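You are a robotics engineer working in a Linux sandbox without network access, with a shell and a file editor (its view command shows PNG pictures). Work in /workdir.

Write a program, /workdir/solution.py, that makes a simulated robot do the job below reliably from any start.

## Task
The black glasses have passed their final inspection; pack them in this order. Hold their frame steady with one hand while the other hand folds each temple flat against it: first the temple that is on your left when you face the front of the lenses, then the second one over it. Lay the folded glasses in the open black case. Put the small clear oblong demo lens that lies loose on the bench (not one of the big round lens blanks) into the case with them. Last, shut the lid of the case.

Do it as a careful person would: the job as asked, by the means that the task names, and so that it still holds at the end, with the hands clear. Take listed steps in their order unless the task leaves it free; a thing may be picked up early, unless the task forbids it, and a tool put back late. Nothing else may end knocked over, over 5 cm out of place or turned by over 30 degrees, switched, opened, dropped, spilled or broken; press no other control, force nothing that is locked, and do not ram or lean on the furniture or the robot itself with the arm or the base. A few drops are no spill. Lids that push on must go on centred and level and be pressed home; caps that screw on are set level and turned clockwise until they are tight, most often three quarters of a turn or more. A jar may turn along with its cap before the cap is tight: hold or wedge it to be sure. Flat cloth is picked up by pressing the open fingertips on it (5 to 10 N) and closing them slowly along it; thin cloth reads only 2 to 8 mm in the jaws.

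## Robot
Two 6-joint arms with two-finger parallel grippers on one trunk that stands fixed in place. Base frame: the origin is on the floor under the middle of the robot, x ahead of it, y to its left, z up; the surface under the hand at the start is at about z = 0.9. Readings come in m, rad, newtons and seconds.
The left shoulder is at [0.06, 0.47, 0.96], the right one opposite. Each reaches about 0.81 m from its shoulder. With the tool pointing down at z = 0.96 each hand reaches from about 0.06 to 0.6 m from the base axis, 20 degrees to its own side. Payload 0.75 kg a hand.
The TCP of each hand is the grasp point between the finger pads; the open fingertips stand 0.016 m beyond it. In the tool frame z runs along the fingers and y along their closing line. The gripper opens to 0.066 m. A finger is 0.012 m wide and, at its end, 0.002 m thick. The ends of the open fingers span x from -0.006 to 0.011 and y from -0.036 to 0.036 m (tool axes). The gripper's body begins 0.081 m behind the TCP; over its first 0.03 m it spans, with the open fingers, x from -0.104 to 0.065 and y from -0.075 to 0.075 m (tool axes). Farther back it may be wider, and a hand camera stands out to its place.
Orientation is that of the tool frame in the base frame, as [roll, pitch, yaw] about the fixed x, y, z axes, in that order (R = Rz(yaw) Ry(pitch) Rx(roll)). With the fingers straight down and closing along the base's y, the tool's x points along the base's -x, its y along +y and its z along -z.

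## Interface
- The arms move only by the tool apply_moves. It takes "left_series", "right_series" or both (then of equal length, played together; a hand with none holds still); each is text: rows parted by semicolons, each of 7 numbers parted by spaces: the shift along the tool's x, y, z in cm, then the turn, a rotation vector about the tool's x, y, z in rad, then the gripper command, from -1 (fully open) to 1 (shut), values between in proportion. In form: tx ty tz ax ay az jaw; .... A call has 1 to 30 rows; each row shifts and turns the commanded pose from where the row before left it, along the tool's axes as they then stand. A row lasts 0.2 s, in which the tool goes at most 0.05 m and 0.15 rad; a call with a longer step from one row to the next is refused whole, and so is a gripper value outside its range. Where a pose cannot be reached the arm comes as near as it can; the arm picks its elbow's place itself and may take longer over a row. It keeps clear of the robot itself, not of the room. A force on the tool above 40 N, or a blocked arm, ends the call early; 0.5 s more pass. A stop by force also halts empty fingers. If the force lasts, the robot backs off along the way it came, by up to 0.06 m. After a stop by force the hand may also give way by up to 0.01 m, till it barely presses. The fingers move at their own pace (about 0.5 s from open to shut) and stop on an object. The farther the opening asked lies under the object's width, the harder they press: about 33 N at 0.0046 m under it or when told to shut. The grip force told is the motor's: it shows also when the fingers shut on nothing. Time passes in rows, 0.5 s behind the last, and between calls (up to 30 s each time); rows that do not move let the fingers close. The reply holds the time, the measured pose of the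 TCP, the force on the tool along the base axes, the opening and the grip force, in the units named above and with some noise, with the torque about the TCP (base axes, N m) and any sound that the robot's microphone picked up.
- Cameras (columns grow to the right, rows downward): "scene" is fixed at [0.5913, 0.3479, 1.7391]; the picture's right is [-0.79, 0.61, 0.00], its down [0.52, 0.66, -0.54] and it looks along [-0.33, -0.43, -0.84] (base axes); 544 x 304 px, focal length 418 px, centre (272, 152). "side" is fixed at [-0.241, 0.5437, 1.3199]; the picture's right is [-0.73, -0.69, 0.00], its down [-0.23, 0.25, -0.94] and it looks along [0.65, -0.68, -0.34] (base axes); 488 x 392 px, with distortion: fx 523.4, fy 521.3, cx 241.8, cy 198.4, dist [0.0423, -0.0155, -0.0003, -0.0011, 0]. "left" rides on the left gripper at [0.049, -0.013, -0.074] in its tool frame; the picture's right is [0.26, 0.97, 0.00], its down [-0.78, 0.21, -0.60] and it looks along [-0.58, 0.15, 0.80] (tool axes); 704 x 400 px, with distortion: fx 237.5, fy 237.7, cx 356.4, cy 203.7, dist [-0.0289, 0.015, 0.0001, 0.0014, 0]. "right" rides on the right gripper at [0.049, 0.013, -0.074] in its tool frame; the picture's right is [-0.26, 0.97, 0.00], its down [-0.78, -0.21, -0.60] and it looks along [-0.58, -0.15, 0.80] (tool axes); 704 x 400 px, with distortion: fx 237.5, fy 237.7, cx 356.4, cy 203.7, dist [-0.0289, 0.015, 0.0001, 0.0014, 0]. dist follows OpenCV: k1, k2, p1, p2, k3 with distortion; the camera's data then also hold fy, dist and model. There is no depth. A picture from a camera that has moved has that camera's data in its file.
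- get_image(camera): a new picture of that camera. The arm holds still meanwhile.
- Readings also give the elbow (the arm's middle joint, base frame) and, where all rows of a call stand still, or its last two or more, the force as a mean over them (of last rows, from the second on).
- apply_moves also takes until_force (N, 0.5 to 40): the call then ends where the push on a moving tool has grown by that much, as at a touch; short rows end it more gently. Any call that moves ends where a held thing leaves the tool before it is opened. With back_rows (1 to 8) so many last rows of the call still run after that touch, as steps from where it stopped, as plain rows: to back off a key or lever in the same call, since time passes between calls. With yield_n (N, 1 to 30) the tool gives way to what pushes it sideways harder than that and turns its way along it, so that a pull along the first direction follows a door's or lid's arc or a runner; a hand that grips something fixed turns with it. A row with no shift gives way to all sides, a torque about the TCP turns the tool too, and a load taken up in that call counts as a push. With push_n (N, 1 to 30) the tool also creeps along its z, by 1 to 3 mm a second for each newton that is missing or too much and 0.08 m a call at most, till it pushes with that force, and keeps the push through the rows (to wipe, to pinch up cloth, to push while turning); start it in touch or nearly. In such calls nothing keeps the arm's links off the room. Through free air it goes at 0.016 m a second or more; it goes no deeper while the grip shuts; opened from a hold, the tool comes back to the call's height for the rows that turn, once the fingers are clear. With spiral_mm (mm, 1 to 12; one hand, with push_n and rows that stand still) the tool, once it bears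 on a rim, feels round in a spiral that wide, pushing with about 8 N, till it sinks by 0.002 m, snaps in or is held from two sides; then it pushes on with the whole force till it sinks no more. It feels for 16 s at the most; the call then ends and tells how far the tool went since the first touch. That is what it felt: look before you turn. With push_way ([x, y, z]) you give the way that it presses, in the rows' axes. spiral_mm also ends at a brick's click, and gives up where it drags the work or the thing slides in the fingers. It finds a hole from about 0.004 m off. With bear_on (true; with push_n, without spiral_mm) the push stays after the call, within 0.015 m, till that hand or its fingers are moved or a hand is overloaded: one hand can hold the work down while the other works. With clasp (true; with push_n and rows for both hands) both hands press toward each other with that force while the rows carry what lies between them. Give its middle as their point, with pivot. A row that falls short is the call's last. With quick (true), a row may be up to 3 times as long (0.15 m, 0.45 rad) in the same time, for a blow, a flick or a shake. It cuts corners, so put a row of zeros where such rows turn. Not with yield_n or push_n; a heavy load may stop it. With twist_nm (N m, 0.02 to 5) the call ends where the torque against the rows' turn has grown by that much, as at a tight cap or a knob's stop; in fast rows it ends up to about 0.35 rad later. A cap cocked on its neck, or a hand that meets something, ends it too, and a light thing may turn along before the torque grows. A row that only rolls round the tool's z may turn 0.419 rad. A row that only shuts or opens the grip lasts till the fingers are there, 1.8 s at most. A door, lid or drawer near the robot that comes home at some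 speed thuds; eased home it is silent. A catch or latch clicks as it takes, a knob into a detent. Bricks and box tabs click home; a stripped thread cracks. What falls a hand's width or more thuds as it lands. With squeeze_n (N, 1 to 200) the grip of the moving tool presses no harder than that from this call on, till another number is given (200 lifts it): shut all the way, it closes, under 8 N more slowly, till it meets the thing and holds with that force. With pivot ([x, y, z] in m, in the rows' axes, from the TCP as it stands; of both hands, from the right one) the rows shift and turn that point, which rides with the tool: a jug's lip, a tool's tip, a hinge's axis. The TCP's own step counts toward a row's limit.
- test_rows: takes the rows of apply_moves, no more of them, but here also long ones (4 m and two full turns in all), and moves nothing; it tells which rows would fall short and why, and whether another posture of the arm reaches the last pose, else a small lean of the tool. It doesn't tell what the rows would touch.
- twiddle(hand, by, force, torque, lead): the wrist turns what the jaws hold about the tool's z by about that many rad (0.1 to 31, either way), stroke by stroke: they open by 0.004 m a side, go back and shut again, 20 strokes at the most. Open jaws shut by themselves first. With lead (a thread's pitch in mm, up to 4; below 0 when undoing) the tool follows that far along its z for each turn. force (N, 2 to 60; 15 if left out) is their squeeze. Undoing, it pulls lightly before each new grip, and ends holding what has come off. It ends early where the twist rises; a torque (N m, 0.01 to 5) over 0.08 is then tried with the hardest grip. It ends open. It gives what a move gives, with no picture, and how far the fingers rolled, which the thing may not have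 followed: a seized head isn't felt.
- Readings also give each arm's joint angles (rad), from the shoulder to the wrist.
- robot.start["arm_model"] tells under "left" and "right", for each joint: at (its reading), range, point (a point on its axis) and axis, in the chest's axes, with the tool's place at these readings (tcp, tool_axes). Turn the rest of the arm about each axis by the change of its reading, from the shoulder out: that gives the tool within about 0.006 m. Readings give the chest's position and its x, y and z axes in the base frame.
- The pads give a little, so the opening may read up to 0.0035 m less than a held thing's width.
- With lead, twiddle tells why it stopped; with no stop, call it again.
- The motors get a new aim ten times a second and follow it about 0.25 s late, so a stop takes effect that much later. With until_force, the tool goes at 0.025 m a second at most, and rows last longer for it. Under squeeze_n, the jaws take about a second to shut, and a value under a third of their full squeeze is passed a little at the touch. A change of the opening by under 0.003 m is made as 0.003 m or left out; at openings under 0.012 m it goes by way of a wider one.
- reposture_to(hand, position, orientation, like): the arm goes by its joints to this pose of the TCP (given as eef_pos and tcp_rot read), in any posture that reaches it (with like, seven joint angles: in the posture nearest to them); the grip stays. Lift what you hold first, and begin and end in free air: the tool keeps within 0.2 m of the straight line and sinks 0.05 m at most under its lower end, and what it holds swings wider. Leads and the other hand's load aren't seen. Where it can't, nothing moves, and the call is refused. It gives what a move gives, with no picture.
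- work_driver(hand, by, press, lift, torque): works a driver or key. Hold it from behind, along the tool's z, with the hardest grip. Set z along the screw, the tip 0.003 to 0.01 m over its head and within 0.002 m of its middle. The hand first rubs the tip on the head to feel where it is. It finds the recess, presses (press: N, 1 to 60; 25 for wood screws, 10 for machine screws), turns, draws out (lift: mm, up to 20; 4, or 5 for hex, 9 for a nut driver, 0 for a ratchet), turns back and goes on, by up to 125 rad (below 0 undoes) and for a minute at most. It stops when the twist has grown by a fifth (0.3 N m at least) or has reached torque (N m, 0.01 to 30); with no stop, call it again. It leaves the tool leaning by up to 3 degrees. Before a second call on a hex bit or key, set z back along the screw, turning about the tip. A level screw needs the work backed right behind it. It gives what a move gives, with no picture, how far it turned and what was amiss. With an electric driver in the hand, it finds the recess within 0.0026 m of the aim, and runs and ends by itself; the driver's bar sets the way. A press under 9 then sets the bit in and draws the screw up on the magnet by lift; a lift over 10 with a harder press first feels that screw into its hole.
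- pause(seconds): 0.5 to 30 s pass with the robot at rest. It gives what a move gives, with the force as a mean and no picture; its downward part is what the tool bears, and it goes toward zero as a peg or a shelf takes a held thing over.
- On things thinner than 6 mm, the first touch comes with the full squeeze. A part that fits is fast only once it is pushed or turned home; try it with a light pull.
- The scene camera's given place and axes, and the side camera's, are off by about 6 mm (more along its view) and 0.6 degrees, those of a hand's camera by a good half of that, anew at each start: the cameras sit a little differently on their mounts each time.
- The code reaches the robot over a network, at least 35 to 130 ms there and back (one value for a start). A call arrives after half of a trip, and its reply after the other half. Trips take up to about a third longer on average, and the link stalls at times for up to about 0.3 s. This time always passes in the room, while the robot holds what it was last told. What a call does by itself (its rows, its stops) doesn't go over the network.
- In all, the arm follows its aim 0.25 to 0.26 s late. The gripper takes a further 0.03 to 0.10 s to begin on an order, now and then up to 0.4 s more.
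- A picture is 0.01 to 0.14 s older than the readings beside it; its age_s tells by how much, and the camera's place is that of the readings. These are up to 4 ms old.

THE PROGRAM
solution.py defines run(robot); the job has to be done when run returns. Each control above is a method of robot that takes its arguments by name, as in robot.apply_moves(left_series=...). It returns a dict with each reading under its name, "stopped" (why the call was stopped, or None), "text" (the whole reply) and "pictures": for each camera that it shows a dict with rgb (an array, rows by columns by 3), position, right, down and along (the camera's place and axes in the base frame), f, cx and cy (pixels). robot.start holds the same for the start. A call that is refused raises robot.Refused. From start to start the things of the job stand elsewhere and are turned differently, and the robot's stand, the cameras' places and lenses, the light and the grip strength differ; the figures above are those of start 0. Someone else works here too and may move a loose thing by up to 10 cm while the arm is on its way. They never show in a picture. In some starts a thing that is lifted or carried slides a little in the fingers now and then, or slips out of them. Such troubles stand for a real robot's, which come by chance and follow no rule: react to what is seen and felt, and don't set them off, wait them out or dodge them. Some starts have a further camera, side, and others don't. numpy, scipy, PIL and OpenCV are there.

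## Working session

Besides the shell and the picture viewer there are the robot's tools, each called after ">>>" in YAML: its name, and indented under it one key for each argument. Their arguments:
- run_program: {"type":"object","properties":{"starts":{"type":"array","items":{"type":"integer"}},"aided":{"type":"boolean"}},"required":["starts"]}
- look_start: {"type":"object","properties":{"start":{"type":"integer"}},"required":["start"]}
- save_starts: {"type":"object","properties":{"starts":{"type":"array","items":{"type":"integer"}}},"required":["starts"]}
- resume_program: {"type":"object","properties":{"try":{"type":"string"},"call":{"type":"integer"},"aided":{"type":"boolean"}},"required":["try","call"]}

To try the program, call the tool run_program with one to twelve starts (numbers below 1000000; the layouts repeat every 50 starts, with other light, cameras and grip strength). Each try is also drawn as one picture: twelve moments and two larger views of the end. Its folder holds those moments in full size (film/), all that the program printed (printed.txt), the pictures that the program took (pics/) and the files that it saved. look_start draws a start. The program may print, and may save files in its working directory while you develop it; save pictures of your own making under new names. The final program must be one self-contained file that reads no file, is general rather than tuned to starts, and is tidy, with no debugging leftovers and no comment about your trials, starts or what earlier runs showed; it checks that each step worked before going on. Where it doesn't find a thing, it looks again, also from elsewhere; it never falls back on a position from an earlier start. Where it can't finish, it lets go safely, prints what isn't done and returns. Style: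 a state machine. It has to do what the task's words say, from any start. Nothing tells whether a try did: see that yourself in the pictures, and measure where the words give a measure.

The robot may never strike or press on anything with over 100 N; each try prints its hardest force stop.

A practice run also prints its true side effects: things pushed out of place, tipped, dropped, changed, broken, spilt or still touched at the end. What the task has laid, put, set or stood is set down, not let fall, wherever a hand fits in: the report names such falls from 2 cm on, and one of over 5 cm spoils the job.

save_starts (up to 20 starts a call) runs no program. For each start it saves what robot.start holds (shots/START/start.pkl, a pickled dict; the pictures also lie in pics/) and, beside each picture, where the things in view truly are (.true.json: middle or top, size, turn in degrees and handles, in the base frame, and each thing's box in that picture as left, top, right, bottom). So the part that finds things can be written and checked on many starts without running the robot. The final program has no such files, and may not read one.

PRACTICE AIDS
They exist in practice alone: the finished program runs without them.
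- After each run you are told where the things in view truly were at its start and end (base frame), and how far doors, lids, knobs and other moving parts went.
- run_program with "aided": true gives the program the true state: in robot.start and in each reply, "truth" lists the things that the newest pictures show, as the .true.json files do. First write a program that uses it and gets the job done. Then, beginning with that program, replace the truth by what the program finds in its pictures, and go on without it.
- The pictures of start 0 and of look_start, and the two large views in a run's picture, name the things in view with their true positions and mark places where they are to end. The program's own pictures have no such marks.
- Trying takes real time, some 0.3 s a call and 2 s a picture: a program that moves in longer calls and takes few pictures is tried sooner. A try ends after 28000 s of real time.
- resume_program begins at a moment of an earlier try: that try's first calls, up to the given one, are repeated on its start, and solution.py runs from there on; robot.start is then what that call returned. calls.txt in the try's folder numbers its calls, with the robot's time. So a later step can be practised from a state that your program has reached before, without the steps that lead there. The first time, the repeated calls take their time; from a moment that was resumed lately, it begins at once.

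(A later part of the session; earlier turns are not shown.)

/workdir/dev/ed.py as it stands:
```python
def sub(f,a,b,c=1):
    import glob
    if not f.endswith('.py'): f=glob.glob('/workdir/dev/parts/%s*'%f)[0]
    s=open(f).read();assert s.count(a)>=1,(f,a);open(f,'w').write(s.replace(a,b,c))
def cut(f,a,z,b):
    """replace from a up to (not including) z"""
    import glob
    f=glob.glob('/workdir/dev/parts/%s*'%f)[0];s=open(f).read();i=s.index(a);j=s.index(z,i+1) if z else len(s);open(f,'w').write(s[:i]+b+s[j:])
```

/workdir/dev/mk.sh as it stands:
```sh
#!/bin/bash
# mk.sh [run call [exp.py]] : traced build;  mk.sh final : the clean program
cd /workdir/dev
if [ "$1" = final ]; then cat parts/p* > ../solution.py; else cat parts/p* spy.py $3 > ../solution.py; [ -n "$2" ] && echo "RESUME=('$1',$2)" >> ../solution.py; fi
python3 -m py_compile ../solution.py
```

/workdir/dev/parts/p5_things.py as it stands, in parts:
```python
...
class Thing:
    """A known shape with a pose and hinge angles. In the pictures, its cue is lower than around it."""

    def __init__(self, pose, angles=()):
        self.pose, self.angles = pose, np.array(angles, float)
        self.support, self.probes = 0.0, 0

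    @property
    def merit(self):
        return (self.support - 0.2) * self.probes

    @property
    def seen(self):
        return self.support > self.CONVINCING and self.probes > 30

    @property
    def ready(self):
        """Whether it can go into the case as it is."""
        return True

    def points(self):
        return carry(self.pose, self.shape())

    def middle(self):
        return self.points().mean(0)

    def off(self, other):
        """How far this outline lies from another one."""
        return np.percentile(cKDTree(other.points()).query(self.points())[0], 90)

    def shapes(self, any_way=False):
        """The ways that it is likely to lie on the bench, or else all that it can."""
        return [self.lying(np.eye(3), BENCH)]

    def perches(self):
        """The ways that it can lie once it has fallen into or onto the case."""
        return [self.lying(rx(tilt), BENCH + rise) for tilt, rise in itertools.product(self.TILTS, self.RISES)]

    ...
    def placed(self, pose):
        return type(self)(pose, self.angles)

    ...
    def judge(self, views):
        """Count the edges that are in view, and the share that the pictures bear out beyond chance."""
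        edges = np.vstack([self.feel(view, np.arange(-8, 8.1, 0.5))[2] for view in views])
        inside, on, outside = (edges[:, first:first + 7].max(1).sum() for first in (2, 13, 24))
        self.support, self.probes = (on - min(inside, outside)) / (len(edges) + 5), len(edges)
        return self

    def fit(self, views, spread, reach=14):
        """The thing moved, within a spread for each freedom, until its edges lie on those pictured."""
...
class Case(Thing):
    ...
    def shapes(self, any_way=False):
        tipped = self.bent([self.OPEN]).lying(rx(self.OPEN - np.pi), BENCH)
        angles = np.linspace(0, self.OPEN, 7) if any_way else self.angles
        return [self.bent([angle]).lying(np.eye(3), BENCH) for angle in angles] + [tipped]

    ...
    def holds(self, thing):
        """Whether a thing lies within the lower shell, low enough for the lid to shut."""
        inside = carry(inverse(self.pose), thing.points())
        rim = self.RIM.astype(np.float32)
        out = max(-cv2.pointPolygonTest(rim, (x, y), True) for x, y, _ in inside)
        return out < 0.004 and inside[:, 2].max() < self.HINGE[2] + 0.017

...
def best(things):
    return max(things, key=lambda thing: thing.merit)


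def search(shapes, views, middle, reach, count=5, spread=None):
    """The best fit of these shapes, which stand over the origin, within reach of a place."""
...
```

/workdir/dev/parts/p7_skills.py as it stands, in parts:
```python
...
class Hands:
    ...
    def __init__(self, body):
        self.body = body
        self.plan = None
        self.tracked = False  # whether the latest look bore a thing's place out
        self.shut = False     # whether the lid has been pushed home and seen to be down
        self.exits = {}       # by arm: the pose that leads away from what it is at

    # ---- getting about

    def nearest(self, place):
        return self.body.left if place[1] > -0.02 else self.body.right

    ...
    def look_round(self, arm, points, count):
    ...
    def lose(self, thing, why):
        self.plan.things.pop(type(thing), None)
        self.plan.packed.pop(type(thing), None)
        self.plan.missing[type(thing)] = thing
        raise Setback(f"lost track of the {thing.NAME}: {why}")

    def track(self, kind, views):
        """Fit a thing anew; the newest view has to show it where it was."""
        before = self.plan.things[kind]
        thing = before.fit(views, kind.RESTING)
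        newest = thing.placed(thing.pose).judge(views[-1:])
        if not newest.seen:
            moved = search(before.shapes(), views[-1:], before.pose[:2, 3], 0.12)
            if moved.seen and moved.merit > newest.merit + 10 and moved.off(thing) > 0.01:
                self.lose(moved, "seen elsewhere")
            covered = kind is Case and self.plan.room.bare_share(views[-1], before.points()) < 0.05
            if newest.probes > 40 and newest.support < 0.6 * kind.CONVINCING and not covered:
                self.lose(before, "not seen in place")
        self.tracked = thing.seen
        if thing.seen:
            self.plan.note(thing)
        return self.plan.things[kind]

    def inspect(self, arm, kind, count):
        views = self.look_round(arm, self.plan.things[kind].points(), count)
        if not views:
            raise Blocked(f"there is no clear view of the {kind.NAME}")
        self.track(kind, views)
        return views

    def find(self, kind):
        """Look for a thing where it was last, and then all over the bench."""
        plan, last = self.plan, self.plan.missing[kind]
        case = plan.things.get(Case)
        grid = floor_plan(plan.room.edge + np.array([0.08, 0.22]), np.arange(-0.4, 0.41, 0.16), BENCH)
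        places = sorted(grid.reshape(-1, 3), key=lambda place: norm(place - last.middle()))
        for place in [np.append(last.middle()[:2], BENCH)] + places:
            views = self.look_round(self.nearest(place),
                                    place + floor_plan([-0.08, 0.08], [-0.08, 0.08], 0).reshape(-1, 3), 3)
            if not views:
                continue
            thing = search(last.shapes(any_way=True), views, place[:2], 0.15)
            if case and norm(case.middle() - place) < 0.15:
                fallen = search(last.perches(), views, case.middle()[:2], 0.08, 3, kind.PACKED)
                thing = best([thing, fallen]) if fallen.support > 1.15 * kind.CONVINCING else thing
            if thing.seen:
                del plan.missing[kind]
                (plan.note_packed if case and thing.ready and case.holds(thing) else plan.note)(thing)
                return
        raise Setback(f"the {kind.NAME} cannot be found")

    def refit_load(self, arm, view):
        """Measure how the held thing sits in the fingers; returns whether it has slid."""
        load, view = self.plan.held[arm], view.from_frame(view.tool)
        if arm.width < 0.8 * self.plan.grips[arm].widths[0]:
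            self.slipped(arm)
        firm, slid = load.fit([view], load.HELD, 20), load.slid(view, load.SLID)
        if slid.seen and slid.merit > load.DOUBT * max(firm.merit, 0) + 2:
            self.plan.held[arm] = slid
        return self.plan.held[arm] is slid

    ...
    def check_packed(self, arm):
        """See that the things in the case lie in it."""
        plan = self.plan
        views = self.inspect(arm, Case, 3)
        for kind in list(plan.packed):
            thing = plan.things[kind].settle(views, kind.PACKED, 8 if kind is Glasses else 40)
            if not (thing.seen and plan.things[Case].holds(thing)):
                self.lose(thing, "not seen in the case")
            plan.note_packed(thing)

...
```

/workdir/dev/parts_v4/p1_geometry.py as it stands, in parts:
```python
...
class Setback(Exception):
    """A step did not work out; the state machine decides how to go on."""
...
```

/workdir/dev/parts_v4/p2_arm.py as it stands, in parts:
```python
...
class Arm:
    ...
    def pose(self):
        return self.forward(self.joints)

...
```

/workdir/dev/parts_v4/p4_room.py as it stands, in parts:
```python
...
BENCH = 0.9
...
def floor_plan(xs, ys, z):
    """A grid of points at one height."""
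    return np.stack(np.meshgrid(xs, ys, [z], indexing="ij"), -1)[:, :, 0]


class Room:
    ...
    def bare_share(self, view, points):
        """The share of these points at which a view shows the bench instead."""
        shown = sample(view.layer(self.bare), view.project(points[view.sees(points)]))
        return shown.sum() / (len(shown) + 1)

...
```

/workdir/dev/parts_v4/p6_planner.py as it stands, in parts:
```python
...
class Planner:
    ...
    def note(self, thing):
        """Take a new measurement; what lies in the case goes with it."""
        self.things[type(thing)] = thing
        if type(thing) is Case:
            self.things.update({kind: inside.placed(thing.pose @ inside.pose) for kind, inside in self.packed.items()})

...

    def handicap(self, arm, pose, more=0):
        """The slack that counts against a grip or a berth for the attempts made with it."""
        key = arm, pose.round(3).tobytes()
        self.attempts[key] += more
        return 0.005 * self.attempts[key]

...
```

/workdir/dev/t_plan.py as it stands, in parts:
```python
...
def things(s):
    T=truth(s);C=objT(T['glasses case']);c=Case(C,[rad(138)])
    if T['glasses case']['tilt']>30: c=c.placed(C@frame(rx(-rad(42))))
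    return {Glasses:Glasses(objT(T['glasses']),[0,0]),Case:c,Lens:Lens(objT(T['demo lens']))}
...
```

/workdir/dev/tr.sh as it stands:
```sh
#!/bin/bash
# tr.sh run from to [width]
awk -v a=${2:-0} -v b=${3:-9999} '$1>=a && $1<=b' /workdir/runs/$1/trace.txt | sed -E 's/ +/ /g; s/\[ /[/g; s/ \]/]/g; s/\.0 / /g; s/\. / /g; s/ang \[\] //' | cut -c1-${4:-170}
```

```bash
cd /workdir/dev; python3 - <<'E'
from ed import *
sub('p7','''        self.exits = {}       # by arm: the pose that leads away from what it is at
''','''        self.exits = {}       # by arm: the pose that leads away from what it is at
        self.stayed = collections.Counter()  # by kind: how often a lost thing turned up in its old place
''')
cut('p7','    def track(','    def inspect(','''    def track(self, kind, views):
        """Fit a thing anew; the newest view has to show it where it was."""
        before = self.plan.things[kind]
        thing = before.fit(views, kind.RESTING)
        newest = thing.placed(thing.pose).judge(views[-1:])
        hard_to_see = self.stayed[kind] > 1
        if not newest.seen:
            moved = search(before.shapes(), views[-1:], before.pose[:2, 3], 0.12)
            if moved.seen and moved.merit > newest.merit + 10 and moved.off(thing) > 0.01:
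                self.lose(moved, "seen elsewhere")
            covered = kind is Case and self.plan.room.bare_share(views[-1], before.points()) < 0.13
            if newest.probes > 40 and not (newest.glimpsed or covered or hard_to_see):
                self.lose(before, "not seen in place")
        self.tracked = thing.seen or hard_to_see
        if thing.seen:
            self.plan.note(thing)
        return self.plan.things[kind]

''')
cut('p7','    def find(','    def refit_load(','''    def find(self, kind):
        """Look for a thing where it was last, and then all over the bench."""
        plan, last = self.plan, self.plan.missing[kind]
        case, inside = plan.things.get(Case), []
        grid = floor_plan(plan.room.edge + np.array([0.08, 0.22]), np.arange(-0.4, 0.41, 0.16), BENCH)
        places = sorted(grid.reshape(-1, 3), key=lambda place: norm(place - last.middle()))
        square = floor_plan([-0.08, 0.08], [-0.08, 0.08], 0).reshape(-1, 3)
        for place in [np.append(last.middle()[:2], BENCH)] + places:
            views = self.look_round(self.nearest(place), place + square, 3)
            if not views:
                continue
            thing = search(last.shapes(any_way=True), views, place[:2], 0.15)
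            if case and norm(case.middle() - place) < 0.15:
                fallen = search(last.perches(), views, case.middle()[:2], 0.08, 3, kind.PACKED)
                thing = best([thing, fallen]) if fallen.support > 1.15 * kind.CONVINCING else thing
                inside += [fallen] if fallen.glimpsed and plan.in_case(fallen) else []
            if thing.seen:
                return self.found(thing)
            if last.glimpsed and plan.in_case(last):  # it was laid in the case, and does not lie beside it
                return self.found(last)
        if not inside:
            raise Setback(f"the {kind.NAME} cannot be found")
        return self.found(best(inside))

    def found(self, thing):
        plan = self.plan
        self.stayed[type(thing)] += thing.off(plan.missing.pop(type(thing))) < 0.006
        (plan.note_packed if plan.in_case(thing) else plan.note)(thing)

''')
sub('p7','''            if not (thing.seen and plan.things[Case].holds(thing)):''','''            if not (thing.seen and plan.things[Case].holds(thing)):''')
sub('p6','''    def handicap(self''','''    def in_case(self, thing):
        return type(thing) is not Case and Case in self.things and thing.ready and self.things[Case].holds(thing)

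    def handicap(self''')
sub('p5','''    @property
    def ready(self):
        """Whether it can''','''    @property
    def glimpsed(self):
        return self.support > 0.6 * self.CONVINCING and self.probes > 30

    @property
    def ready(self):
        """Whether it can''')
E
cd ..; dev/tr.sh 027_start27 30 75 170; dev/tr.sh 027_start38 85 110 150;  dev/tr.sh 024_start20 160 185 150
```

```text
 34 54 track Glasses [408.8 -79.4 918.8] rot [0.2 0.3 -96.2] ang [-0 0.3] sup 0.78/196 newest 0.79/78
 37 58 grasp left 0.0070
 39 60 load Glasses [29.9 -4.2 31.4] rot [-177.8 -23.9 -5.5] ang [-0 0.3] sup 0.17/54 w 0.0068 err [-4 -1 1.] tilt 1/2
 39 60 FOLD_FIRST cpu 17 | sses [415 -68 942] y-97 t1 l 0 r 0.3 lens [489 -303 902] y-17 t0 case [466 169 915] y-30 t0 b 138.0
 40 63 STOPPED stopped in row 11 (left hand): the held thing left the tool; the commanded pose is now the measured one
 40 63 PRINT FOLD_FIRST: a move was cut short: stopped in row 11 (left hand): the held thing left the tool; the commanded pose is now the measured one
 40 63 RECOVER cpu 17 | sses [403 -7 918] y-139 t0 l 1.8 r 0.5 lens [489 -303 902] y-17 t0 case [466 169 915] y-30 t0 b 138.0
 41 63 lose Glasses [389.2 13 946.4] rot [20.7 -5.7 -160.8] ang [-0 0.3] sup 0.00/0 slipped out of the fingers
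 41 63 PRINT RECOVER: lost track of the glasses: slipped out of the fingers
 41 63 RECOVER cpu 17 | sses [403 -7 918] y-139 t0 l 1.8 r 0.5 lens [489 -303 902] y-17 t0 case [466 169 915] y-30 t0 b 138.0
 47 72 found Glasses [399.9 -12.5 915.6] rot [-0.8 -0.1 -138.3] ang [0.8 -0.1] sup 0.80/455
 47 72 TAKE_GLASSES cpu 18 | sses [403 -7 918] y-139 t0 l 1.8 r 0.5 lens [489 -303 902] y-17 t0 case [466 169 915] y-30 t0 b 138.0
 47 72 errand right lean 0 Glasses [390 -0 918.5] rot [0 0 -100.] ang [0.8 -0.1] sup 0.00/0
 50 81 track Glasses [402.2 -5.8 914.3] rot [0.2 -0.6 -138.5] ang [0.9 -0.3] sup 0.72/154 newest 0.72/154
 57 87 track Glasses [402.1 -5.9 914.7] rot [0.8 -0.7 -138.4] ang [0.9 -0.4] sup 0.72/298 newest 0.67/141
 62 93 grasp right 0.0074
 64 94 load Glasses [-31.8 -4.2 18.3] rot [180 0 5.] ang [0.9 -0.4] sup 0.20/60 w 0.0074 err [-3 2 -4.] tilt 2/1
 64 94 SET_DOWN cpu 19 | sses [404 -7 952] y-139 t2 l 2 r 0.4 lens [489 -303 902] y-17 t0 case [466 169 915] y-30 t0 b 138.0
 66 97 load Glasses [-31.8 -4.2 18.3] rot [180 0 5.] ang [0.9 -0.4] sup 0.17/60 w 0.0074 err [-4 3 -4.] tilt 6/6
 69 99 load Glasses [-31.8 -4.2 18.3] rot [180 0 5.] ang [0.9 -0.4] sup 0.01/58 w 0.0070 err [-4 1 1.] tilt 1/2
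 74 106 track Glasses [391.3 3.7 915.4] rot [0.3 -0.4 -100.] ang [1 -0.4] sup 0.68/141 newest 0.68/141
 74 106 TAKE_GLASSES cpu 20 | sses [393 1 918] y-100 t0 l 2.1 r 0.4 lens [489 -303 902] y-17 t0 case [466 169 915] y-30 t0 b 138.0
 74 106 errand left lean 0 
 87 142 temple Glasses [34.5 -4.2 25.3] rot [-178.9 -12 -5.1] ang [89 73.] sup 0.00/0 | sses [398 21 939] y170 t36 l 89 r 74.1 lens [517 -291 902] y-1
 89 144 temple Glasses [34.5 -4.2 25.3] rot [-178.9 -12 -5.1] ang [89 85.] sup 0.00/0 | sses [399 22 939] y170 t36 l 89 r 85.2 lens [517 -291 902] y-1
 91 146 temple Glasses [34.5 -4.2 25.3] rot [-178.9 -12 -5.1] ang [89 85.] sup 0.00/0 | sses [399 22 939] y170 t36 l 89 r 85.2 lens [517 -291 902] y-1
 91 146 STOW_GLASSES cpu 28 | sses [399 22 939] y170 t36 l 89 r 85.2 lens [517 -291 902] y-158 t0 case [557 180 915] y-163 t0 b 138.0
 97 164 lose Case [567.6 198.5 917.2] rot [0.2 -0.4 -164.] ang [138.5] sup 0.69/148 seen elsewhere
 97 164 PRINT STOW_GLASSES: lost track of the case: seen elsewhere
 97 164 RECOVER cpu 29 | sses [458 211 1040] y-163 t43 l 89 r 85.2 lens [517 -291 902] y-158 t0 case [567 199 915] y-164 t0 b 137.8
 98 164 load Glasses [34.5 -4.2 25.3] rot [-178.9 -12 -5.1] ang [89 85.] sup 0.36/60 w 0.0070 err [3 0 3.] tilt 43/44
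 104 176 found Case [567.7 199.1 917.3] rot [0.3 0.5 -163.9] ang [138.2] sup 0.65/439
 104 176 STOW_GLASSES cpu 31 | sses [458 201 1011] y129 t44 l 88.9 r 85 lens [517 -291 902] y-158 t0 case [567 199 915] y-164 t0 b 137.8
 108 184 track Case [568.3 198.8 916.7] rot [0.5 0.6 -163.8] ang [139.] sup 0.62/309 newest 0.62/161
 108 184 load Glasses [34.5 -4.2 25.3] rot [-178.9 -12 -5.1] ang [89 85.] sup 0.28/60 w 0.0070 err [2 1 2.] tilt 43/45
 168 260 track Case [507.6 164.9 918.3] rot [0.3 0.1 174.1] ang [137.9] sup 0.61/524 newest 0.52/188
 168 260 lose Lens [501.7 179.2 941.2] rot [-19 44.4 136.1] sup 0.30/240 not seen in the case
 168 260 PRINT STOW_LENS: lost track of the demo lens: not seen in the case
 168 260 RECOVER cpu 26 | sses [507 152 921] y-5 t0 l 89 r 85.2 lens [514 172 913] y171 t141 case [510 157 915] y173 t0 b 138.0
 174 271 found Lens [507.9 180.4 921.3] rot [40.9 0.2 172.9] sup 0.70/240
 174 271 RAISE_LID cpu 27 | sses [507 152 921] y-5 t0 l 89 r 85.2 lens [514 172 913] y171 t141 case [510 157 915] y173 t0 b 138.0
 174 271 lidgrip goal 76 shift 0.000 phi 45 cant -27
 176 277 track Case [508.7 164.8 917.6] rot [0 0.3 174.1] ang [138.7] sup 0.53/133 newest 0.53/133
 178 278 track Case [508.6 164.9 917.9] rot [-0.1 0.3 174.1] ang [138.5] sup 0.52/195 newest 0.48/62
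 182 284 grasp left 0.0112
```

```bash
cd /workdir/dev; sed -i "s/^_after(Hands,'find'.*/_after(Hands,'found',lambda r,s,t:D('  found',tell(t)))/" spy.py; ./mk.sh
```

```text
(no output)
```

>>> run_program:
  starts: [74,50,51,52,53,55,60,54,56,57]
  aided: true

```text
start 74: the program ran to its end; ended at 305 s after 180 calls; force stops 0; side effects: none; picture: runs/028_start74/film.png
truly, at the start (base frame, m): glasses middle [0.373, -0.046, 0.918], turned -64.0 degrees; left temple middle [0.406, 0.048, 0.907], turned to 0.0 degrees (shut 0.0, open 89.0); right temple middle [0.468, -0.077, 0.907], turned to 0.0 degrees (shut 0.0, open 89.0); black glasses case top [0.374, 0.155, 0.903], turned -26.0 degrees; demo lens middle [0.439, -0.201, 0.902], turned 81.0 degrees; glasses case middle [0.375, 0.156, 0.915], turned -26.0 degrees; black case lid middle [0.408, 0.224, 0.946], turned to 138.0 degrees (shut 0.0, open 138.0); spray button middle [0.62, 0.114, 0.982], slid to -0.0 (shut 0.0, open 0.005); lens envelope middle [0.597, -0.07, 0.9], turned -92.0 degrees; lens spray middle [0.62, 0.114, 0.938], turned -90.0 degrees; lens envelope middle [0.598, 0.022, 0.9], turned -92.0 degrees
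truly, at the end (base frame, m): glasses middle [0.37, 0.142, 0.921], turned -25.0 degrees; left temple middle [0.373, 0.153, 0.91], turned to 89.0 degrees (shut 0.0, open 89.0); right temple middle [0.378, 0.155, 0.91], turned to 85.2 degrees (shut 0.0, open 89.0); black glasses case top [0.374, 0.152, 0.903], turned -27.0 degrees; demo lens middle [0.381, 0.168, 0.91], turned -23.0 degrees; glasses case middle [0.375, 0.153, 0.915], turned -27.0 degrees; black case lid middle [0.374, 0.152, 0.944], turned to 0.2 degrees (shut 0.0, open 138.0); lens cloth middle [0.412, -0.575, 0.901], its own corners [[0.4, -0.501, 0.903], [0.348, -0.615, 0.902], [0.423, -0.647, 0.903], [0.472, -0.534, 0.9]], 97% lying open; order card middle [0.591, -0.467, 1.148], turned -89.0 degrees; used lens block middle [0.484, -0.605, 0.904], turned -90.0 degrees; paper towel middle [0.517, 0.64, 0.902], its own corners [[0.433, 0.753, 0.904], [0.424, 0.535, 0.901], [0.601, 0.527, 0.9], [0.61, 0.746, 0.9]], 100% lying open
truly, parts that move: left temple turns from 0 (shut) to 89 (open) degrees: 0 at the start, 0 to 89 on the way, 89 at the end; right temple turns from 0 (shut) to 89 (open) degrees: 0 at the start, 0 to 85.2 on the way, 85.2 at the end; black case lid turns from 0 (shut) to 138 (open) degrees: 138 at the start, 0.2 to 138 on the way, 0.2 at the end; spray button slides from 0 (shut) to 5 (open) mm: -0 at the start, -0 to -0 on the way, -0 at the end; pliers handle turns from 0 (shut) to 30 (open) degrees: 0 at the start, 0 to 0 on the way, 0 at the end
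The glasses and the lens are packed.

start 50: the program ran to its end; ended at 439 s after 286 calls; force stops 0; side effects: none; picture: runs/028_start50/film.png
truly, at the start (base frame, m): glasses middle [0.298, -0.034, 0.918], turned -123.0 degrees; left temple middle [0.396, -0.014, 0.907], turned to 0.0 degrees (shut 0.0, open 89.0); right temple middle [0.32, -0.131, 0.907], turned to 0.0 degrees (shut 0.0, open 89.0); black glasses case top [0.423, 0.155, 0.903], turned 46.0 degrees; demo lens middle [0.364, -0.273, 0.902], turned -154.0 degrees; glasses case middle [0.422, 0.156, 0.915], turned 46.0 degrees; black case lid middle [0.368, 0.209, 0.946], turned to 138.0 degrees (shut 0.0, open 138.0); order card middle [0.541, -0.517, 1.148], turned -89.0 degrees; lens cloth middle [0.362, -0.625, 0.901], its own corners [[0.35, -0.551, 0.903], [0.298, -0.665, 0.902], [0.373, -0.697, 0.903], [0.423, -0.584, 0.9]], 97% lying open; used lens block middle [0.434, -0.655, 0.904], turned -90.0 degrees; spray button middle [0.57, 0.064, 0.982], slid to -0.0 (shut 0.0, open 0.005); lens spray middle [0.57, 0.064, 0.938], turned -90.0 degrees; lens envelope middle [0.548, -0.028, 0.9], turned -92.0 degrees; lid middle [0.656, 0.0, 1.037], turned -82.0 degrees; precision screwdriver middle [0.609, 0.022, 0.904], turned -29.0 degrees; lens envelope middle [0.547, -0.12, 0.9], turned -91.0 degrees
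truly, at the end (base frame, m): glasses middle [0.431, 0.149, 0.921], turned 45.0 degrees; left temple middle [0.422, 0.155, 0.91], turned to 89.0 degrees (shut 0.0, open 89.0); right temple middle [0.422, 0.161, 0.91], turned to 85.2 degrees (shut 0.0, open 89.0); black glasses case top [0.423, 0.153, 0.903], turned 45.0 degrees; demo lens middle [0.412, 0.167, 0.911], turned -133.0 degrees; glasses case middle [0.422, 0.154, 0.915], turned 45.0 degrees; black case lid middle [0.423, 0.154, 0.944], turned to -0.0 degrees (shut 0.0, open 138.0); lens cloth middle [0.362, -0.625, 0.901], its own corners [[0.35, -0.551, 0.903], [0.298, -0.665, 0.902], [0.373, -0.697, 0.903], [0.423, -0.584, 0.9]], 97% lying open; order card middle [0.541, -0.517, 1.148], turned -89.0 degrees; paper towel middle [0.467, 0.591, 0.902], its own corners [[0.383, 0.703, 0.904], [0.374, 0.485, 0.901], [0.55, 0.477, 0.9], [0.56, 0.696, 0.9]], 100% lying open; used lens block middle [0.434, -0.655, 0.904], turned -90.0 degrees; lens envelope middle [0.547, -0.12, 0.9], turned -91.0 degrees
truly, parts that move: left temple turns from 0 (shut) to 89 (open) degrees: 0 at the start, 0 to 89 on the way, 89 at the end; right temple turns from 0 (shut) to 89 (open) degrees: 0 at the start, 0 to 85.2 on the way, 85.2 at the end; black case lid turns from 0 (shut) to 138 (open) degrees: 138 at the start, -0 to 138 on the way, -0 at the end; spray button slides from 0 (shut) to 5 (open) mm: -0 at the start, -0 to -0 on the way, -0 at the end; pliers handle turns from 0 (shut) to 30 (open) degrees: 0 at the start, 0 to 0 on the way, 0 at the end
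TAKE_LENS: lost track of the demo lens: seen elsewhere
TAKE_LENS: the grip has missed: the fingers stopped 0 mm apart
TAKE_LENS: lost track of the demo lens: seen elsewhere
TAKE_LENS: the grip has missed: the fingers stopped 0 mm apart
TAKE_LENS: lost track of the demo lens: seen elsewhere
The glasses and the lens are packed.

start 51: the program ran to its end; ended at 306 s after 184 calls; force stops 0; side effects: none; picture: runs/028_start51/film.png
truly, at the start (base frame, m): glasses middle [0.39, -0.067, 0.918], turned -120.0 degrees; left temple middle [0.487, -0.042, 0.907], turned to 0.0 degrees (shut 0.0, open 89.0); right temple middle [0.417, -0.163, 0.907], turned to 0.0 degrees (shut 0.0, open 89.0); black glasses case top [0.469, 0.257, 0.903], turned 142.0 degrees; demo lens middle [0.471, -0.276, 0.902], turned -161.0 degrees; glasses case middle [0.468, 0.256, 0.915], turned 142.0 degrees; black case lid middle [0.422, 0.196, 0.946], turned to 138.0 degrees (shut 0.0, open 138.0); spray button middle [0.67, 0.114, 0.982], slid to -0.0 (shut 0.0, open 0.005)
truly, at the end (base frame, m): glasses middle [0.469, 0.251, 0.921], turned -37.0 degrees; left temple middle [0.474, 0.26, 0.91], turned to 89.0 degrees (shut 0.0, open 89.0); right temple middle [0.48, 0.261, 0.91], turned to 85.2 degrees (shut 0.0, open 89.0); black glasses case top [0.473, 0.263, 0.903], turned 142.0 degrees; demo lens middle [0.471, -0.276, 0.902], turned -161.0 degrees; glasses case middle [0.472, 0.262, 0.915], turned 142.0 degrees; black case lid middle [0.473, 0.262, 0.944], turned to -0.0 degrees (shut 0.0, open 138.0); lens cloth middle [0.462, -0.575, 0.901], its own corners [[0.45, -0.501, 0.903], [0.398, -0.615, 0.902], [0.473, -0.647, 0.903], [0.522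, -0.534, 0.9]], 97% lying open; order card middle [0.641, -0.467, 1.148], turned -89.0 degrees; used lens block middle [0.534, -0.605, 0.904], turned -90.0 degrees
truly, parts that move: left temple turns from 0 (shut) to 89 (open) degrees: 0 at the start, 0 to 89 on the way, 89 at the end; right temple turns from 0 (shut) to 89 (open) degrees: 0 at the start, 0 to 85.3 on the way, 85.2 at the end; black case lid turns from 0 (shut) to 138 (open) degrees: 138 at the start, -0 to 138 on the way, -0 at the end; spray button slides from 0 (shut) to 5 (open) mm: -0 at the start, -0 to -0 on the way, -0 at the end; pliers handle turns from 0 (shut) to 30 (open) degrees: 0 at the start, 0 to 0 on the way, 0 at the end; edger window slides from 0 (shut) to 200 (open) mm: -0 at the start, -0 to -0 on the way, -0 at the end
FOLD_FIRST: the free hand cannot reach the temple
TAKE_LENS: lost track of the demo lens: not seen in place
The glasses and the lens are packed.

start 52: the program ran to its end; ended at 290 s after 173 calls; force stops 0; side effects: none; picture: runs/028_start52/film.png
truly, at the start (base frame, m): glasses middle [0.389, -0.043, 0.918], turned 88.0 degrees; left temple middle [0.315, -0.11, 0.907], turned to 0.0 degrees (shut 0.0, open 89.0); right temple middle [0.32, 0.029, 0.907], turned to 0.0 degrees (shut 0.0, open 89.0); black glasses case top [0.454, 0.134, 0.903], turned 48.0 degrees; demo lens middle [0.346, -0.166, 0.902], turned 147.0 degrees; glasses case middle [0.453, 0.135, 0.915], turned 48.0 degrees; black case lid middle [0.396, 0.185, 0.946], turned to 138.0 degrees (shut 0.0, open 138.0); order card middle [0.541, -0.467, 1.148], turned -89.0 degrees; lens cloth middle [0.362, -0.575, 0.901], its own corners [[0.35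, -0.501, 0.903], [0.298, -0.615, 0.902], [0.373, -0.647, 0.903], [0.423, -0.534, 0.9]], 97% lying open; used lens block middle [0.434, -0.605, 0.904], turned -90.0 degrees; spray button middle [0.57, 0.114, 0.982], slid to -0.0 (shut 0.0, open 0.005); lens spray middle [0.57, 0.114, 0.938], turned -90.0 degrees; lens envelope middle [0.548, 0.022, 0.9], turned -92.0 degrees; lid middle [0.656, 0.05, 1.037], turned -82.0 degrees; lens envelope middle [0.547, -0.07, 0.9], turned -91.0 degrees; precision screwdriver middle [0.609, 0.072, 0.904], turned -29.0 degrees
truly, at the end (base frame, m): glasses middle [0.446, 0.146, 0.921], turned -133.0 degrees; left temple middle [0.455, 0.14, 0.91], turned to 89.0 degrees (shut 0.0, open 89.0); right temple middle [0.455, 0.134, 0.91], turned to 85.2 degrees (shut 0.0, open 89.0); black glasses case top [0.453, 0.136, 0.903], turned 48.0 degrees; demo lens middle [0.462, 0.126, 0.911], turned 48.0 degrees; glasses case middle [0.451, 0.137, 0.915], turned 48.0 degrees; black case lid middle [0.452, 0.137, 0.944], turned to 0.2 degrees (shut 0.0, open 138.0); lens cloth middle [0.362, -0.575, 0.901], its own corners [[0.35, -0.501, 0.903], [0.298, -0.615, 0.902], [0.373, -0.647, 0.903], [0.423, -0.534, 0.9]], 97% lying open; order card middle [0.541, -0.467, 1.148], turned -89.0 degrees; paper towel middle [0.467, 0.641, 0.902], its own corners [[0.383, 0.753, 0.904], [0.374, 0.535, 0.901], [0.55, 0.527, 0.9], [0.56, 0.746, 0.9]], 100% lying open; spray button middle [0.57, 0.114, 0.982], slid to -0.0 (shut 0.0, open 0.005); lens spray middle [0.57, 0.114, 0.938], turned -90.0 degrees
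truly, parts that move: left temple turns from 0 (shut) to 89 (open) degrees: 0 at the start, 0 to 89 on the way, 89 at the end; right temple turns from 0 (shut) to 89 (open) degrees: 0 at the start, 0 to 85.2 on the way, 85.2 at the end; black case lid turns from 0 (shut) to 138 (open) degrees: 138 at the start, 0.2 to 138 on the way, 0.2 at the end; spray button slides from 0 (shut) to 5 (open) mm: -0 at the start, -0 to -0 on the way, -0 at the end; pliers handle turns from 0 (shut) to 30 (open) degrees: 0 at the start, 0 to 0 on the way, 0 at the end
The glasses and the lens are packed.

start 53: the program ran to its end; ended at 278 s after 164 calls; force stops 0; side effects: none; picture: runs/028_start53/film.png
truly, at the start (base frame, m): glasses middle [0.335, -0.118, 0.918], turned -91.0 degrees; left temple middle [0.407, -0.049, 0.907], turned to 0.0 degrees (shut 0.0, open 89.0); right temple middle [0.405, -0.189, 0.907], turned to 0.0 degrees (shut 0.0, open 89.0); black glasses case top [0.357, 0.168, 0.903], turned 47.0 degrees; demo lens middle [0.354, -0.31, 0.902], turned -144.0 degrees; glasses case middle [0.356, 0.169, 0.915], turned 47.0 degrees; black case lid middle [0.3, 0.221, 0.946], turned to 138.0 degrees (shut 0.0, open 138.0); spray button middle [0.57, 0.014, 0.982], slid to -0.0 (shut 0.0, open 0.005); lens envelope middle [0.547, -0.17, 0.9], turned -92.0 degrees; lens envelope middle [0.548, -0.078, 0.9], turned -92.0 degrees; lens spray middle [0.57, 0.014, 0.938], turned -90.0 degrees; lid middle [0.656, -0.05, 1.037], turned -82.0 degrees; rinse bottle middle [0.656, -0.05, 0.97], turned -82.0 degrees; precision screwdriver middle [0.609, -0.028, 0.904], turned -29.0 degrees; backing strip middle [0.634, -0.296,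 0.9], turned -94.0 degrees; pliers middle [0.633, -0.272, 0.905], turned -106.0 degrees
truly, at the end (base frame, m): glasses middle [0.365, 0.159, 0.921], turned 47.0 degrees; left temple middle [0.356, 0.165, 0.91], turned to 89.0 degrees (shut 0.0, open 89.0); right temple middle [0.356, 0.171, 0.91], turned to 84.9 degrees (shut 0.0, open 89.0); black glasses case top [0.359, 0.169, 0.903], turned 48.0 degrees; demo lens middle [0.346, 0.179, 0.911], turned 49.0 degrees; glasses case middle [0.358, 0.17, 0.915], turned 48.0 degrees; black case lid middle [0.358, 0.17, 0.944], turned to 0.2 degrees (shut 0.0, open 138.0); order card middle [0.541, -0.567, 1.148], turned -89.0 degrees; lens cloth middle [0.362, -0.675, 0.901], its own corners [[0.35, -0.601, 0.903], [0.298, -0.715, 0.902], [0.373, -0.747, 0.903], [0.422, -0.634, 0.9]], 97% lying open; lens envelope middle [0.547, -0.17, 0.9], turned -92.0 degrees
truly, parts that move: left temple turns from 0 (shut) to 89 (open) degrees: 0 at the start, 0 to 89 on the way, 89 at the end; right temple turns from 0 (shut) to 89 (open) degrees: 0 at the start, 0 to 85.2 on the way, 84.9 at the end; black case lid turns from 0 (shut) to 138 (open) degrees: 138 at the start, 0.2 to 138 on the way, 0.2 at the end; spray button slides from 0 (shut) to 5 (open) mm: -0 at the start, -0 to -0 on the way, -0 at the end; pliers handle turns from 0 (shut) to 30 (open) degrees: 0 at the start, 0 to 0 on the way, 0 at the end; edger window slides from 0 (shut) to 200 (open) mm: -0 at the start, -0 to -0 on the way, -0 at the end
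The glasses and the lens are packed.

start 55: the program ran to its end; ended at 330 s after 175 calls; force stops 0; side effects: none; picture: runs/028_start55/film.png
truly, at the start (base frame, m): glasses middle [0.31, -0.116, 0.918], turned -70.0 degrees; left temple middle [0.353, -0.026, 0.907], turned to 0.0 degrees (shut 0.0, open 89.0); right temple middle [0.401, -0.158, 0.907], turned to 0.0 degrees (shut 0.0, open 89.0); black glasses case top [0.408, 0.18, 0.903], turned -152.0 degrees; demo lens middle [0.355, -0.231, 0.902], turned 30.0 degrees; glasses case middle [0.409, 0.179, 0.915], turned -152.0 degrees; black case lid middle [0.445, 0.112, 0.946], turned to 138.0 degrees (shut 0.0, open 138.0); spray button middle [0.57, 0.014, 0.982], slid to -0.0 (shut 0.0, open 0.005); lens envelope middle [0.547, -0.17, 0.9], turned -92.0 degrees; lens envelope middle [0.548, -0.078, 0.9], turned -92.0 degrees; lens spray middle [0.57, 0.014, 0.938], turned -90.0 degrees; lid middle [0.656, -0.05, 1.037], turned -82.0 degrees
truly, at the end (base frame, m): glasses middle [0.415, 0.169, 0.921], turned 28.0 degrees; left temple middle [0.408, 0.178, 0.91], turned to 88.9 degrees (shut 0.0, open 89.0); right temple middle [0.41, 0.183, 0.91], turned to 85.0 degrees (shut 0.0, open 89.0); black glasses case top [0.406, 0.182, 0.903], turned -152.0 degrees; demo lens middle [0.398, 0.191, 0.911], turned -150.0 degrees; glasses case middle [0.407, 0.181, 0.915], turned -152.0 degrees; black case lid middle [0.407, 0.181, 0.944], turned to 0.2 degrees (shut 0.0, open 138.0); paper towel middle [0.467, 0.54, 0.902], its own corners [[0.383, 0.653, 0.904], [0.374, 0.435, 0.901], [0.551, 0.427, 0.9], [0.56, 0.646, 0.9]], 100% lying open; order card middle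 [0.541, -0.567, 1.148], turned -89.0 degrees; lens cloth middle [0.362, -0.675, 0.901], its own corners [[0.35, -0.601, 0.903], [0.298, -0.715, 0.902], [0.373, -0.747, 0.903], [0.422, -0.634, 0.9]], 97% lying open; lens envelope middle [0.547, -0.17, 0.9], turned -92.0 degrees; edger window middle [0.621, 0.547, 1.207], slid to -0.0 (shut 0.0, open 0.2); backing strip middle [0.634, -0.296, 0.9], turned -94.0 degrees
truly, parts that move: left temple turns from 0 (shut) to 89 (open) degrees: 0 at the start, 0 to 89 on the way, 88.9 at the end; right temple turns from 0 (shut) to 89 (open) degrees: 0 at the start, 0 to 85.2 on the way, 85 at the end; black case lid turns from 0 (shut) to 138 (open) degrees: 138 at the start, 0.2 to 138 on the way, 0.2 at the end; spray button slides from 0 (shut) to 5 (open) mm: -0 at the start, -0 to -0 on the way, -0 at the end; pliers handle turns from 0 (shut) to 30 (open) degrees: 0 at the start, 0 to 0 on the way, 0 at the end; edger window slides from 0 (shut) to 200 (open) mm: -0 at the start, -0 to -0 on the way, -0 at the end
The glasses and the lens are packed.

start 60: the program ran to its end; ended at 482 s after 254 calls; force stops 0; side effects: none; picture: runs/028_start60/film.png
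truly, at the start (base frame, m): glasses middle [0.449, -0.147, 0.918], turned 101.0 degrees; left temple middle [0.393, -0.229, 0.907], turned to 0.0 degrees (shut 0.0, open 89.0); right temple middle [0.366, -0.092, 0.907], turned to 0.0 degrees (shut 0.0, open 89.0); black glasses case top [0.407, 0.067, 0.903], turned 127.0 degrees; demo lens middle [0.345, -0.274, 0.902], turned -104.0 degrees; glasses case middle [0.406, 0.066, 0.915], turned 127.0 degrees; black case lid middle [0.345, 0.021, 0.946], turned to 138.0 degrees (shut 0.0, open 138.0); paper towel middle [0.467, 0.541, 0.902], its own corners [[0.383, 0.653, 0.904], [0.374, 0.435, 0.901], [0.55, 0.427, 0.9], [0.56, 0.646, 0.9]], 100% lying open; edger window middle [0.621, 0.547, 1.207], slid to -0.0 (shut 0.0, open 0.2); lens envelope middle [0.547, -0.17, 0.9], turned -91.0 degrees; lens envelope middle [0.548, -0.078, 0.9], turned -92.0 degrees; spray button middle [0.57, 0.014, 0.982], slid to -0.0 (shut 0.0, open 0.005); lid middle [0.656, -0.05, 1.037], turned -82.0 degrees; lens spray middle [0.57, 0.014, 0.938], turned -90.0 degrees; order card middle [0.541, -0.567, 1.148], turned -89.0 degrees
truly, at the end (base frame, m): glasses middle [0.409, 0.064, 0.921], turned -53.0 degrees; left temple middle [0.416, 0.072, 0.91], turned to 89.0 degrees (shut 0.0, open 89.0); right temple middle [0.422, 0.071, 0.91], turned to 85.1 degrees (shut 0.0, open 89.0); black glasses case top [0.416, 0.074, 0.903], turned 127.0 degrees; demo lens middle [0.427, 0.082, 0.911], turned -53.0 degrees; glasses case middle [0.415, 0.073, 0.915], turned 127.0 degrees; black case lid middle [0.416, 0.073, 0.944], turned to 0.2 degrees (shut 0.0, open 138.0); paper towel middle [0.467, 0.541, 0.902], its own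 corners [[0.383, 0.653, 0.904], [0.374, 0.435, 0.901], [0.55, 0.427, 0.9], [0.56, 0.646, 0.9]], 100% lying open; order card middle [0.541, -0.567, 1.148], turned -89.0 degrees; lens cloth middle [0.362, -0.675, 0.901], its own corners [[0.35, -0.601, 0.903], [0.298, -0.715, 0.902], [0.373, -0.747, 0.903], [0.423, -0.634, 0.9]], 97% lying open; lens envelope middle [0.547, -0.17, 0.9], turned -91.0 degrees; edger window middle [0.621, 0.547, 1.207], slid to -0.0 (shut 0.0, open 0.2); backing strip middle [0.634, -0.296, 0.9], turned -94.0 degrees
truly, parts that move: left temple turns from 0 (shut) to 89 (open) degrees: 0 at the start, 0 to 89 on the way, 89 at the end; right temple turns from 0 (shut) to 89 (open) degrees: 0 at the start, 0 to 85.2 on the way, 85.1 at the end; black case lid turns from 0 (shut) to 138 (open) degrees: 138 at the start, 0.2 to 138 on the way, 0.2 at the end; edger window slides from 0 (shut) to 200 (open) mm: -0 at the start, -0 to -0 on the way, -0 at the end; spray button slides from 0 (shut) to 5 (open) mm: -0 at the start, -0 to -0 on the way, -0 at the end; pliers handle turns from 0 (shut) to 30 (open) degrees: 0 at the start, 0 to 0 on the way, 0 at the end; edger start button slides from 0 (shut) to 2 (open) mm: -0 at the start, -0 to -0 on the way, -0 at the end
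TAKE_GLASSES: a move was cut short: stopped in row 4 (left hand): the held thing left the tool; the commanded pose is now the measured one
RECOVER: lost track of the glasses: slipped out of the fingers
The glasses and the lens are packed.

start 54: the program ran to its end; ended at 314 s after 175 calls; force stops 0; side effects: none; picture: runs/028_start54/film.png
truly, at the start (base frame, m): glasses middle [0.364, -0.103, 0.918], turned -48.0 degrees; left temple middle [0.37, -0.004, 0.907], turned to 0.0 degrees (shut 0.0, open 89.0); right temple middle [0.464, -0.108, 0.907], turned to 0.0 degrees (shut 0.0, open 89.0); black glasses case top [0.39, 0.138, 0.903], turned -89.0 degrees; demo lens middle [0.427, -0.267, 0.902], turned -18.0 degrees; glasses case middle [0.392, 0.138, 0.915], turned -89.0 degrees; black case lid middle [0.467, 0.139, 0.946], turned to 138.0 degrees (shut 0.0, open 138.0); spray button middle [0.62, 0.064, 0.982], slid to -0.0 (shut 0.0, open 0.005); lens envelope middle [0.597, -0.12, 0.9], turned -92.0 degrees; lens spray middle [0.62, 0.064, 0.938], turned -90.0 degrees; lens envelope middle [0.598, -0.028, 0.9], turned -92.0 degrees
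truly, at the end (base frame, m): glasses middle [0.396, 0.137, 0.921], turned 87.0 degrees; left temple middle [0.385, 0.135, 0.91], turned to 88.9 degrees (shut 0.0, open 89.0); right temple middle [0.381, 0.14, 0.91], turned to 84.9 degrees (shut 0.0, open 89.0); black glasses case top [0.382, 0.138, 0.903], turned -90.0 degrees; demo lens middle [0.369, 0.14, 0.911], turned -91.0 degrees; glasses case middle [0.384, 0.138, 0.915], turned -90.0 degrees; black case lid middle [0.383, 0.138, 0.944], turned to 0.2 degrees (shut 0.0, open 138.0); lens cloth middle [0.412, -0.625, 0.901], its own corners [[0.4, -0.551, 0.903], [0.348, -0.665, 0.902], [0.423, -0.697, 0.903], [0.472, -0.584, 0.9]], 97% lying open; paper towel middle [0.517, 0.59, 0.902], its own corners [[0.433, 0.703, 0.904], [0.424, 0.485, 0.901], [0.601, 0.477, 0.9], [0.61, 0.696, 0.9]], 100% lying open
truly, parts that move: left temple turns from 0 (shut) to 89 (open) degrees: 0 at the start, 0 to 89 on the way, 88.9 at the end; right temple turns from 0 (shut) to 89 (open) degrees: 0 at the start, 0 to 84.9 on the way, 84.9 at the end; black case lid turns from 0 (shut) to 138 (open) degrees: 138 at the start, 0.2 to 138 on the way, 0.2 at the end; spray button slides from 0 (shut) to 5 (open) mm: -0 at the start, -0 to -0 on the way, -0 at the end; pliers handle turns from 0 (shut) to 30 (open) degrees: 0 at the start, 0 to 0 on the way, 0 at the end
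The glasses and the lens are packed.

start 56: the program ran to its end; ended at 336 s after 207 calls; force stops 0; side effects: none; picture: runs/028_start56/film.png
truly, at the start (base frame, m): glasses middle [0.352, -0.039, 0.918], turned -81.0 degrees; left temple middle [0.412, 0.041, 0.907], turned to 0.0 degrees (shut 0.0, open 89.0); right temple middle [0.433, -0.098, 0.907], turned to 0.0 degrees (shut 0.0, open 89.0); black glasses case top [0.36, 0.207, 0.903], turned 129.0 degrees; demo lens middle [0.427, -0.152, 0.902], turned -2.0 degrees; glasses case middle [0.359, 0.206, 0.915], turned 129.0 degrees; black case lid middle [0.3, 0.159, 0.946], turned to 138.0 degrees (shut 0.0, open 138.0); lens cloth middle [0.412, -0.525, 0.901], its own corners [[0.4, -0.451, 0.903], [0.348, -0.565, 0.902], [0.423, -0.597, 0.903], [0.473, -0.484, 0.9]], 97% lying open; order card middle [0.591, -0.417, 1.148], turned -89.0 degrees; used lens block middle [0.484, -0.555, 0.904], turned -90.0 degrees; spray button middle [0.62, 0.164, 0.982], slid to -0.0 (shut 0.0, open 0.005); lens spray middle [0.62, 0.164, 0.938], turned -90.0 degrees; lens envelope middle [0.598, 0.072, 0.9], turned -92.0 degrees
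truly, at the end (base frame, m): glasses middle [0.371, 0.212, 0.921], turned 127.0 degrees; left temple middle [0.364, 0.204, 0.91], turned to 88.9 degrees (shut 0.0, open 89.0); right temple middle [0.357, 0.204, 0.91], turned to 84.7 degrees (shut 0.0, open 89.0); black glasses case top [0.36, 0.209, 0.903], turned 129.0 degrees; demo lens middle [0.348, 0.195, 0.911], turned 129.0 degrees; glasses case middle [0.359, 0.208, 0.915], turned 129.0 degrees; black case lid middle [0.359, 0.209, 0.944], turned to 0.2 degrees (shut 0.0, open 138.0); lens cloth middle [0.412, -0.525, 0.901], its own corners [[0.4, -0.451, 0.903], [0.348, -0.565, 0.902], [0.423, -0.597, 0.903], [0.473, -0.484, 0.9]], 97% lying open; order card middle [0.591, -0.417, 1.148], turned -89.0 degrees; used lens block middle [0.484, -0.555, 0.904], turned -90.0 degrees; spray button middle [0.62, 0.164, 0.982], slid to -0.0 (shut 0.0, open 0.005)
truly, parts that move: left temple turns from 0 (shut) to 89 (open) degrees: 0 at the start, 0 to 89 on the way, 88.9 at the end; right temple turns from 0 (shut) to 89 (open) degrees: 0 at the start, 0 to 85.2 on the way, 84.7 at the end; black case lid turns from 0 (shut) to 138 (open) degrees: 138 at the start, 0.2 to 138 on the way, 0.2 at the end; spray button slides from 0 (shut) to 5 (open) mm: -0 at the start, -0 to -0 on the way, -0 at the end; pliers handle turns from 0 (shut) to 30 (open) degrees: 0 at the start, 0 to 0 on the way, 0 at the end
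STOW_GLASSES: lost track of the case: seen elsewhere
TAKE_LENS: lost track of the demo lens: seen elsewhere
The glasses and the lens are packed.

start 57: the program ran to its end; ended at 331 s after 195 calls; force stops 0; side effects: none; picture: runs/028_start57/film.png
truly, at the start (base frame, m): glasses middle [0.32, -0.087, 0.918], turned -46.0 degrees; left temple middle [0.322, 0.013, 0.907], turned to 0.0 degrees (shut 0.0, open 89.0); right temple middle [0.42, -0.088, 0.907], turned to 0.0 degrees (shut 0.0, open 89.0); black glasses case top [0.442, 0.153, 0.903], turned -171.0 degrees; demo lens middle [0.366, -0.296, 0.902], turned -163.0 degrees; glasses case middle [0.442, 0.151, 0.915], turned -171.0 degrees; black case lid middle [0.454, 0.077, 0.946], turned to 138.0 degrees (shut 0.0, open 138.0); spray button middle [0.57, 0.014, 0.982], slid to -0.0 (shut 0.0, open 0.005); lens spray middle [0.57, 0.014, 0.938], turned -90.0 degrees; lens envelope middle [0.548, -0.078, 0.9], turned -92.0 degrees; lens envelope middle [0.547, -0.17, 0.9], turned -92.0 degrees; lid middle [0.656, -0.05, 1.037], turned -82.0 degrees; precision screwdriver middle [0.609, -0.028, 0.904], turned -29.0 degrees; rinse bottle middle [0.656, -0.05, 0.97], turned -82.0 degrees
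truly, at the end (base frame, m): glasses middle [0.442, 0.183, 0.921], turned -16.0 degrees; left temple middle [0.443, 0.194, 0.91], turned to 89.0 degrees (shut 0.0, open 89.0); right temple middle [0.449, 0.197, 0.91], turned to 85.2 degrees (shut 0.0, open 89.0); black glasses case top [0.445, 0.196, 0.903], turned 164.0 degrees; demo lens middle [0.448, 0.209, 0.911], turned -14.0 degrees; glasses case middle [0.445, 0.195, 0.915], turned 164.0 degrees; black case lid middle [0.445, 0.195, 0.944], turned to 0.2 degrees (shut 0.0, open 138.0); order card middle [0.541, -0.567, 1.148], turned -89.0 degrees; lens cloth middle [0.362, -0.675, 0.901], its own corners [[0.35, -0.601, 0.903], [0.298, -0.715, 0.902], [0.373, -0.747, 0.903], [0.422, -0.634, 0.9]], 97% lying open; lens envelope middle [0.547, -0.17, 0.9], turned -92.0 degrees; used lens block middle [0.434, -0.705, 0.904], turned -90.0 degrees; edger window middle [0.621, 0.547, 1.207], slid to -0.0 (shut 0.0, open 0.2)
truly, parts that move: left temple turns from 0 (shut) to 89 (open) degrees: 0 at the start, 0 to 89 on the way, 89 at the end; right temple turns from 0 (shut) to 89 (open) degrees: 0 at the start, 0 to 85.2 on the way, 85.2 at the end; black case lid turns from 0 (shut) to 138 (open) degrees: 138 at the start, 0.2 to 138 on the way, 0.2 at the end; spray button slides from 0 (shut) to 5 (open) mm: -0 at the start, -0 to -0 on the way, -0 at the end; pliers handle turns from 0 (shut) to 30 (open) degrees: 0 at the start, 0 to 0 on the way, 0 at the end; edger window slides from 0 (shut) to 200 (open) mm: -0 at the start, -0 to -0 on the way, -0 at the end
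STOW_GLASSES: lost track of the case: seen elsewhere
The glasses and the lens are packed.
```

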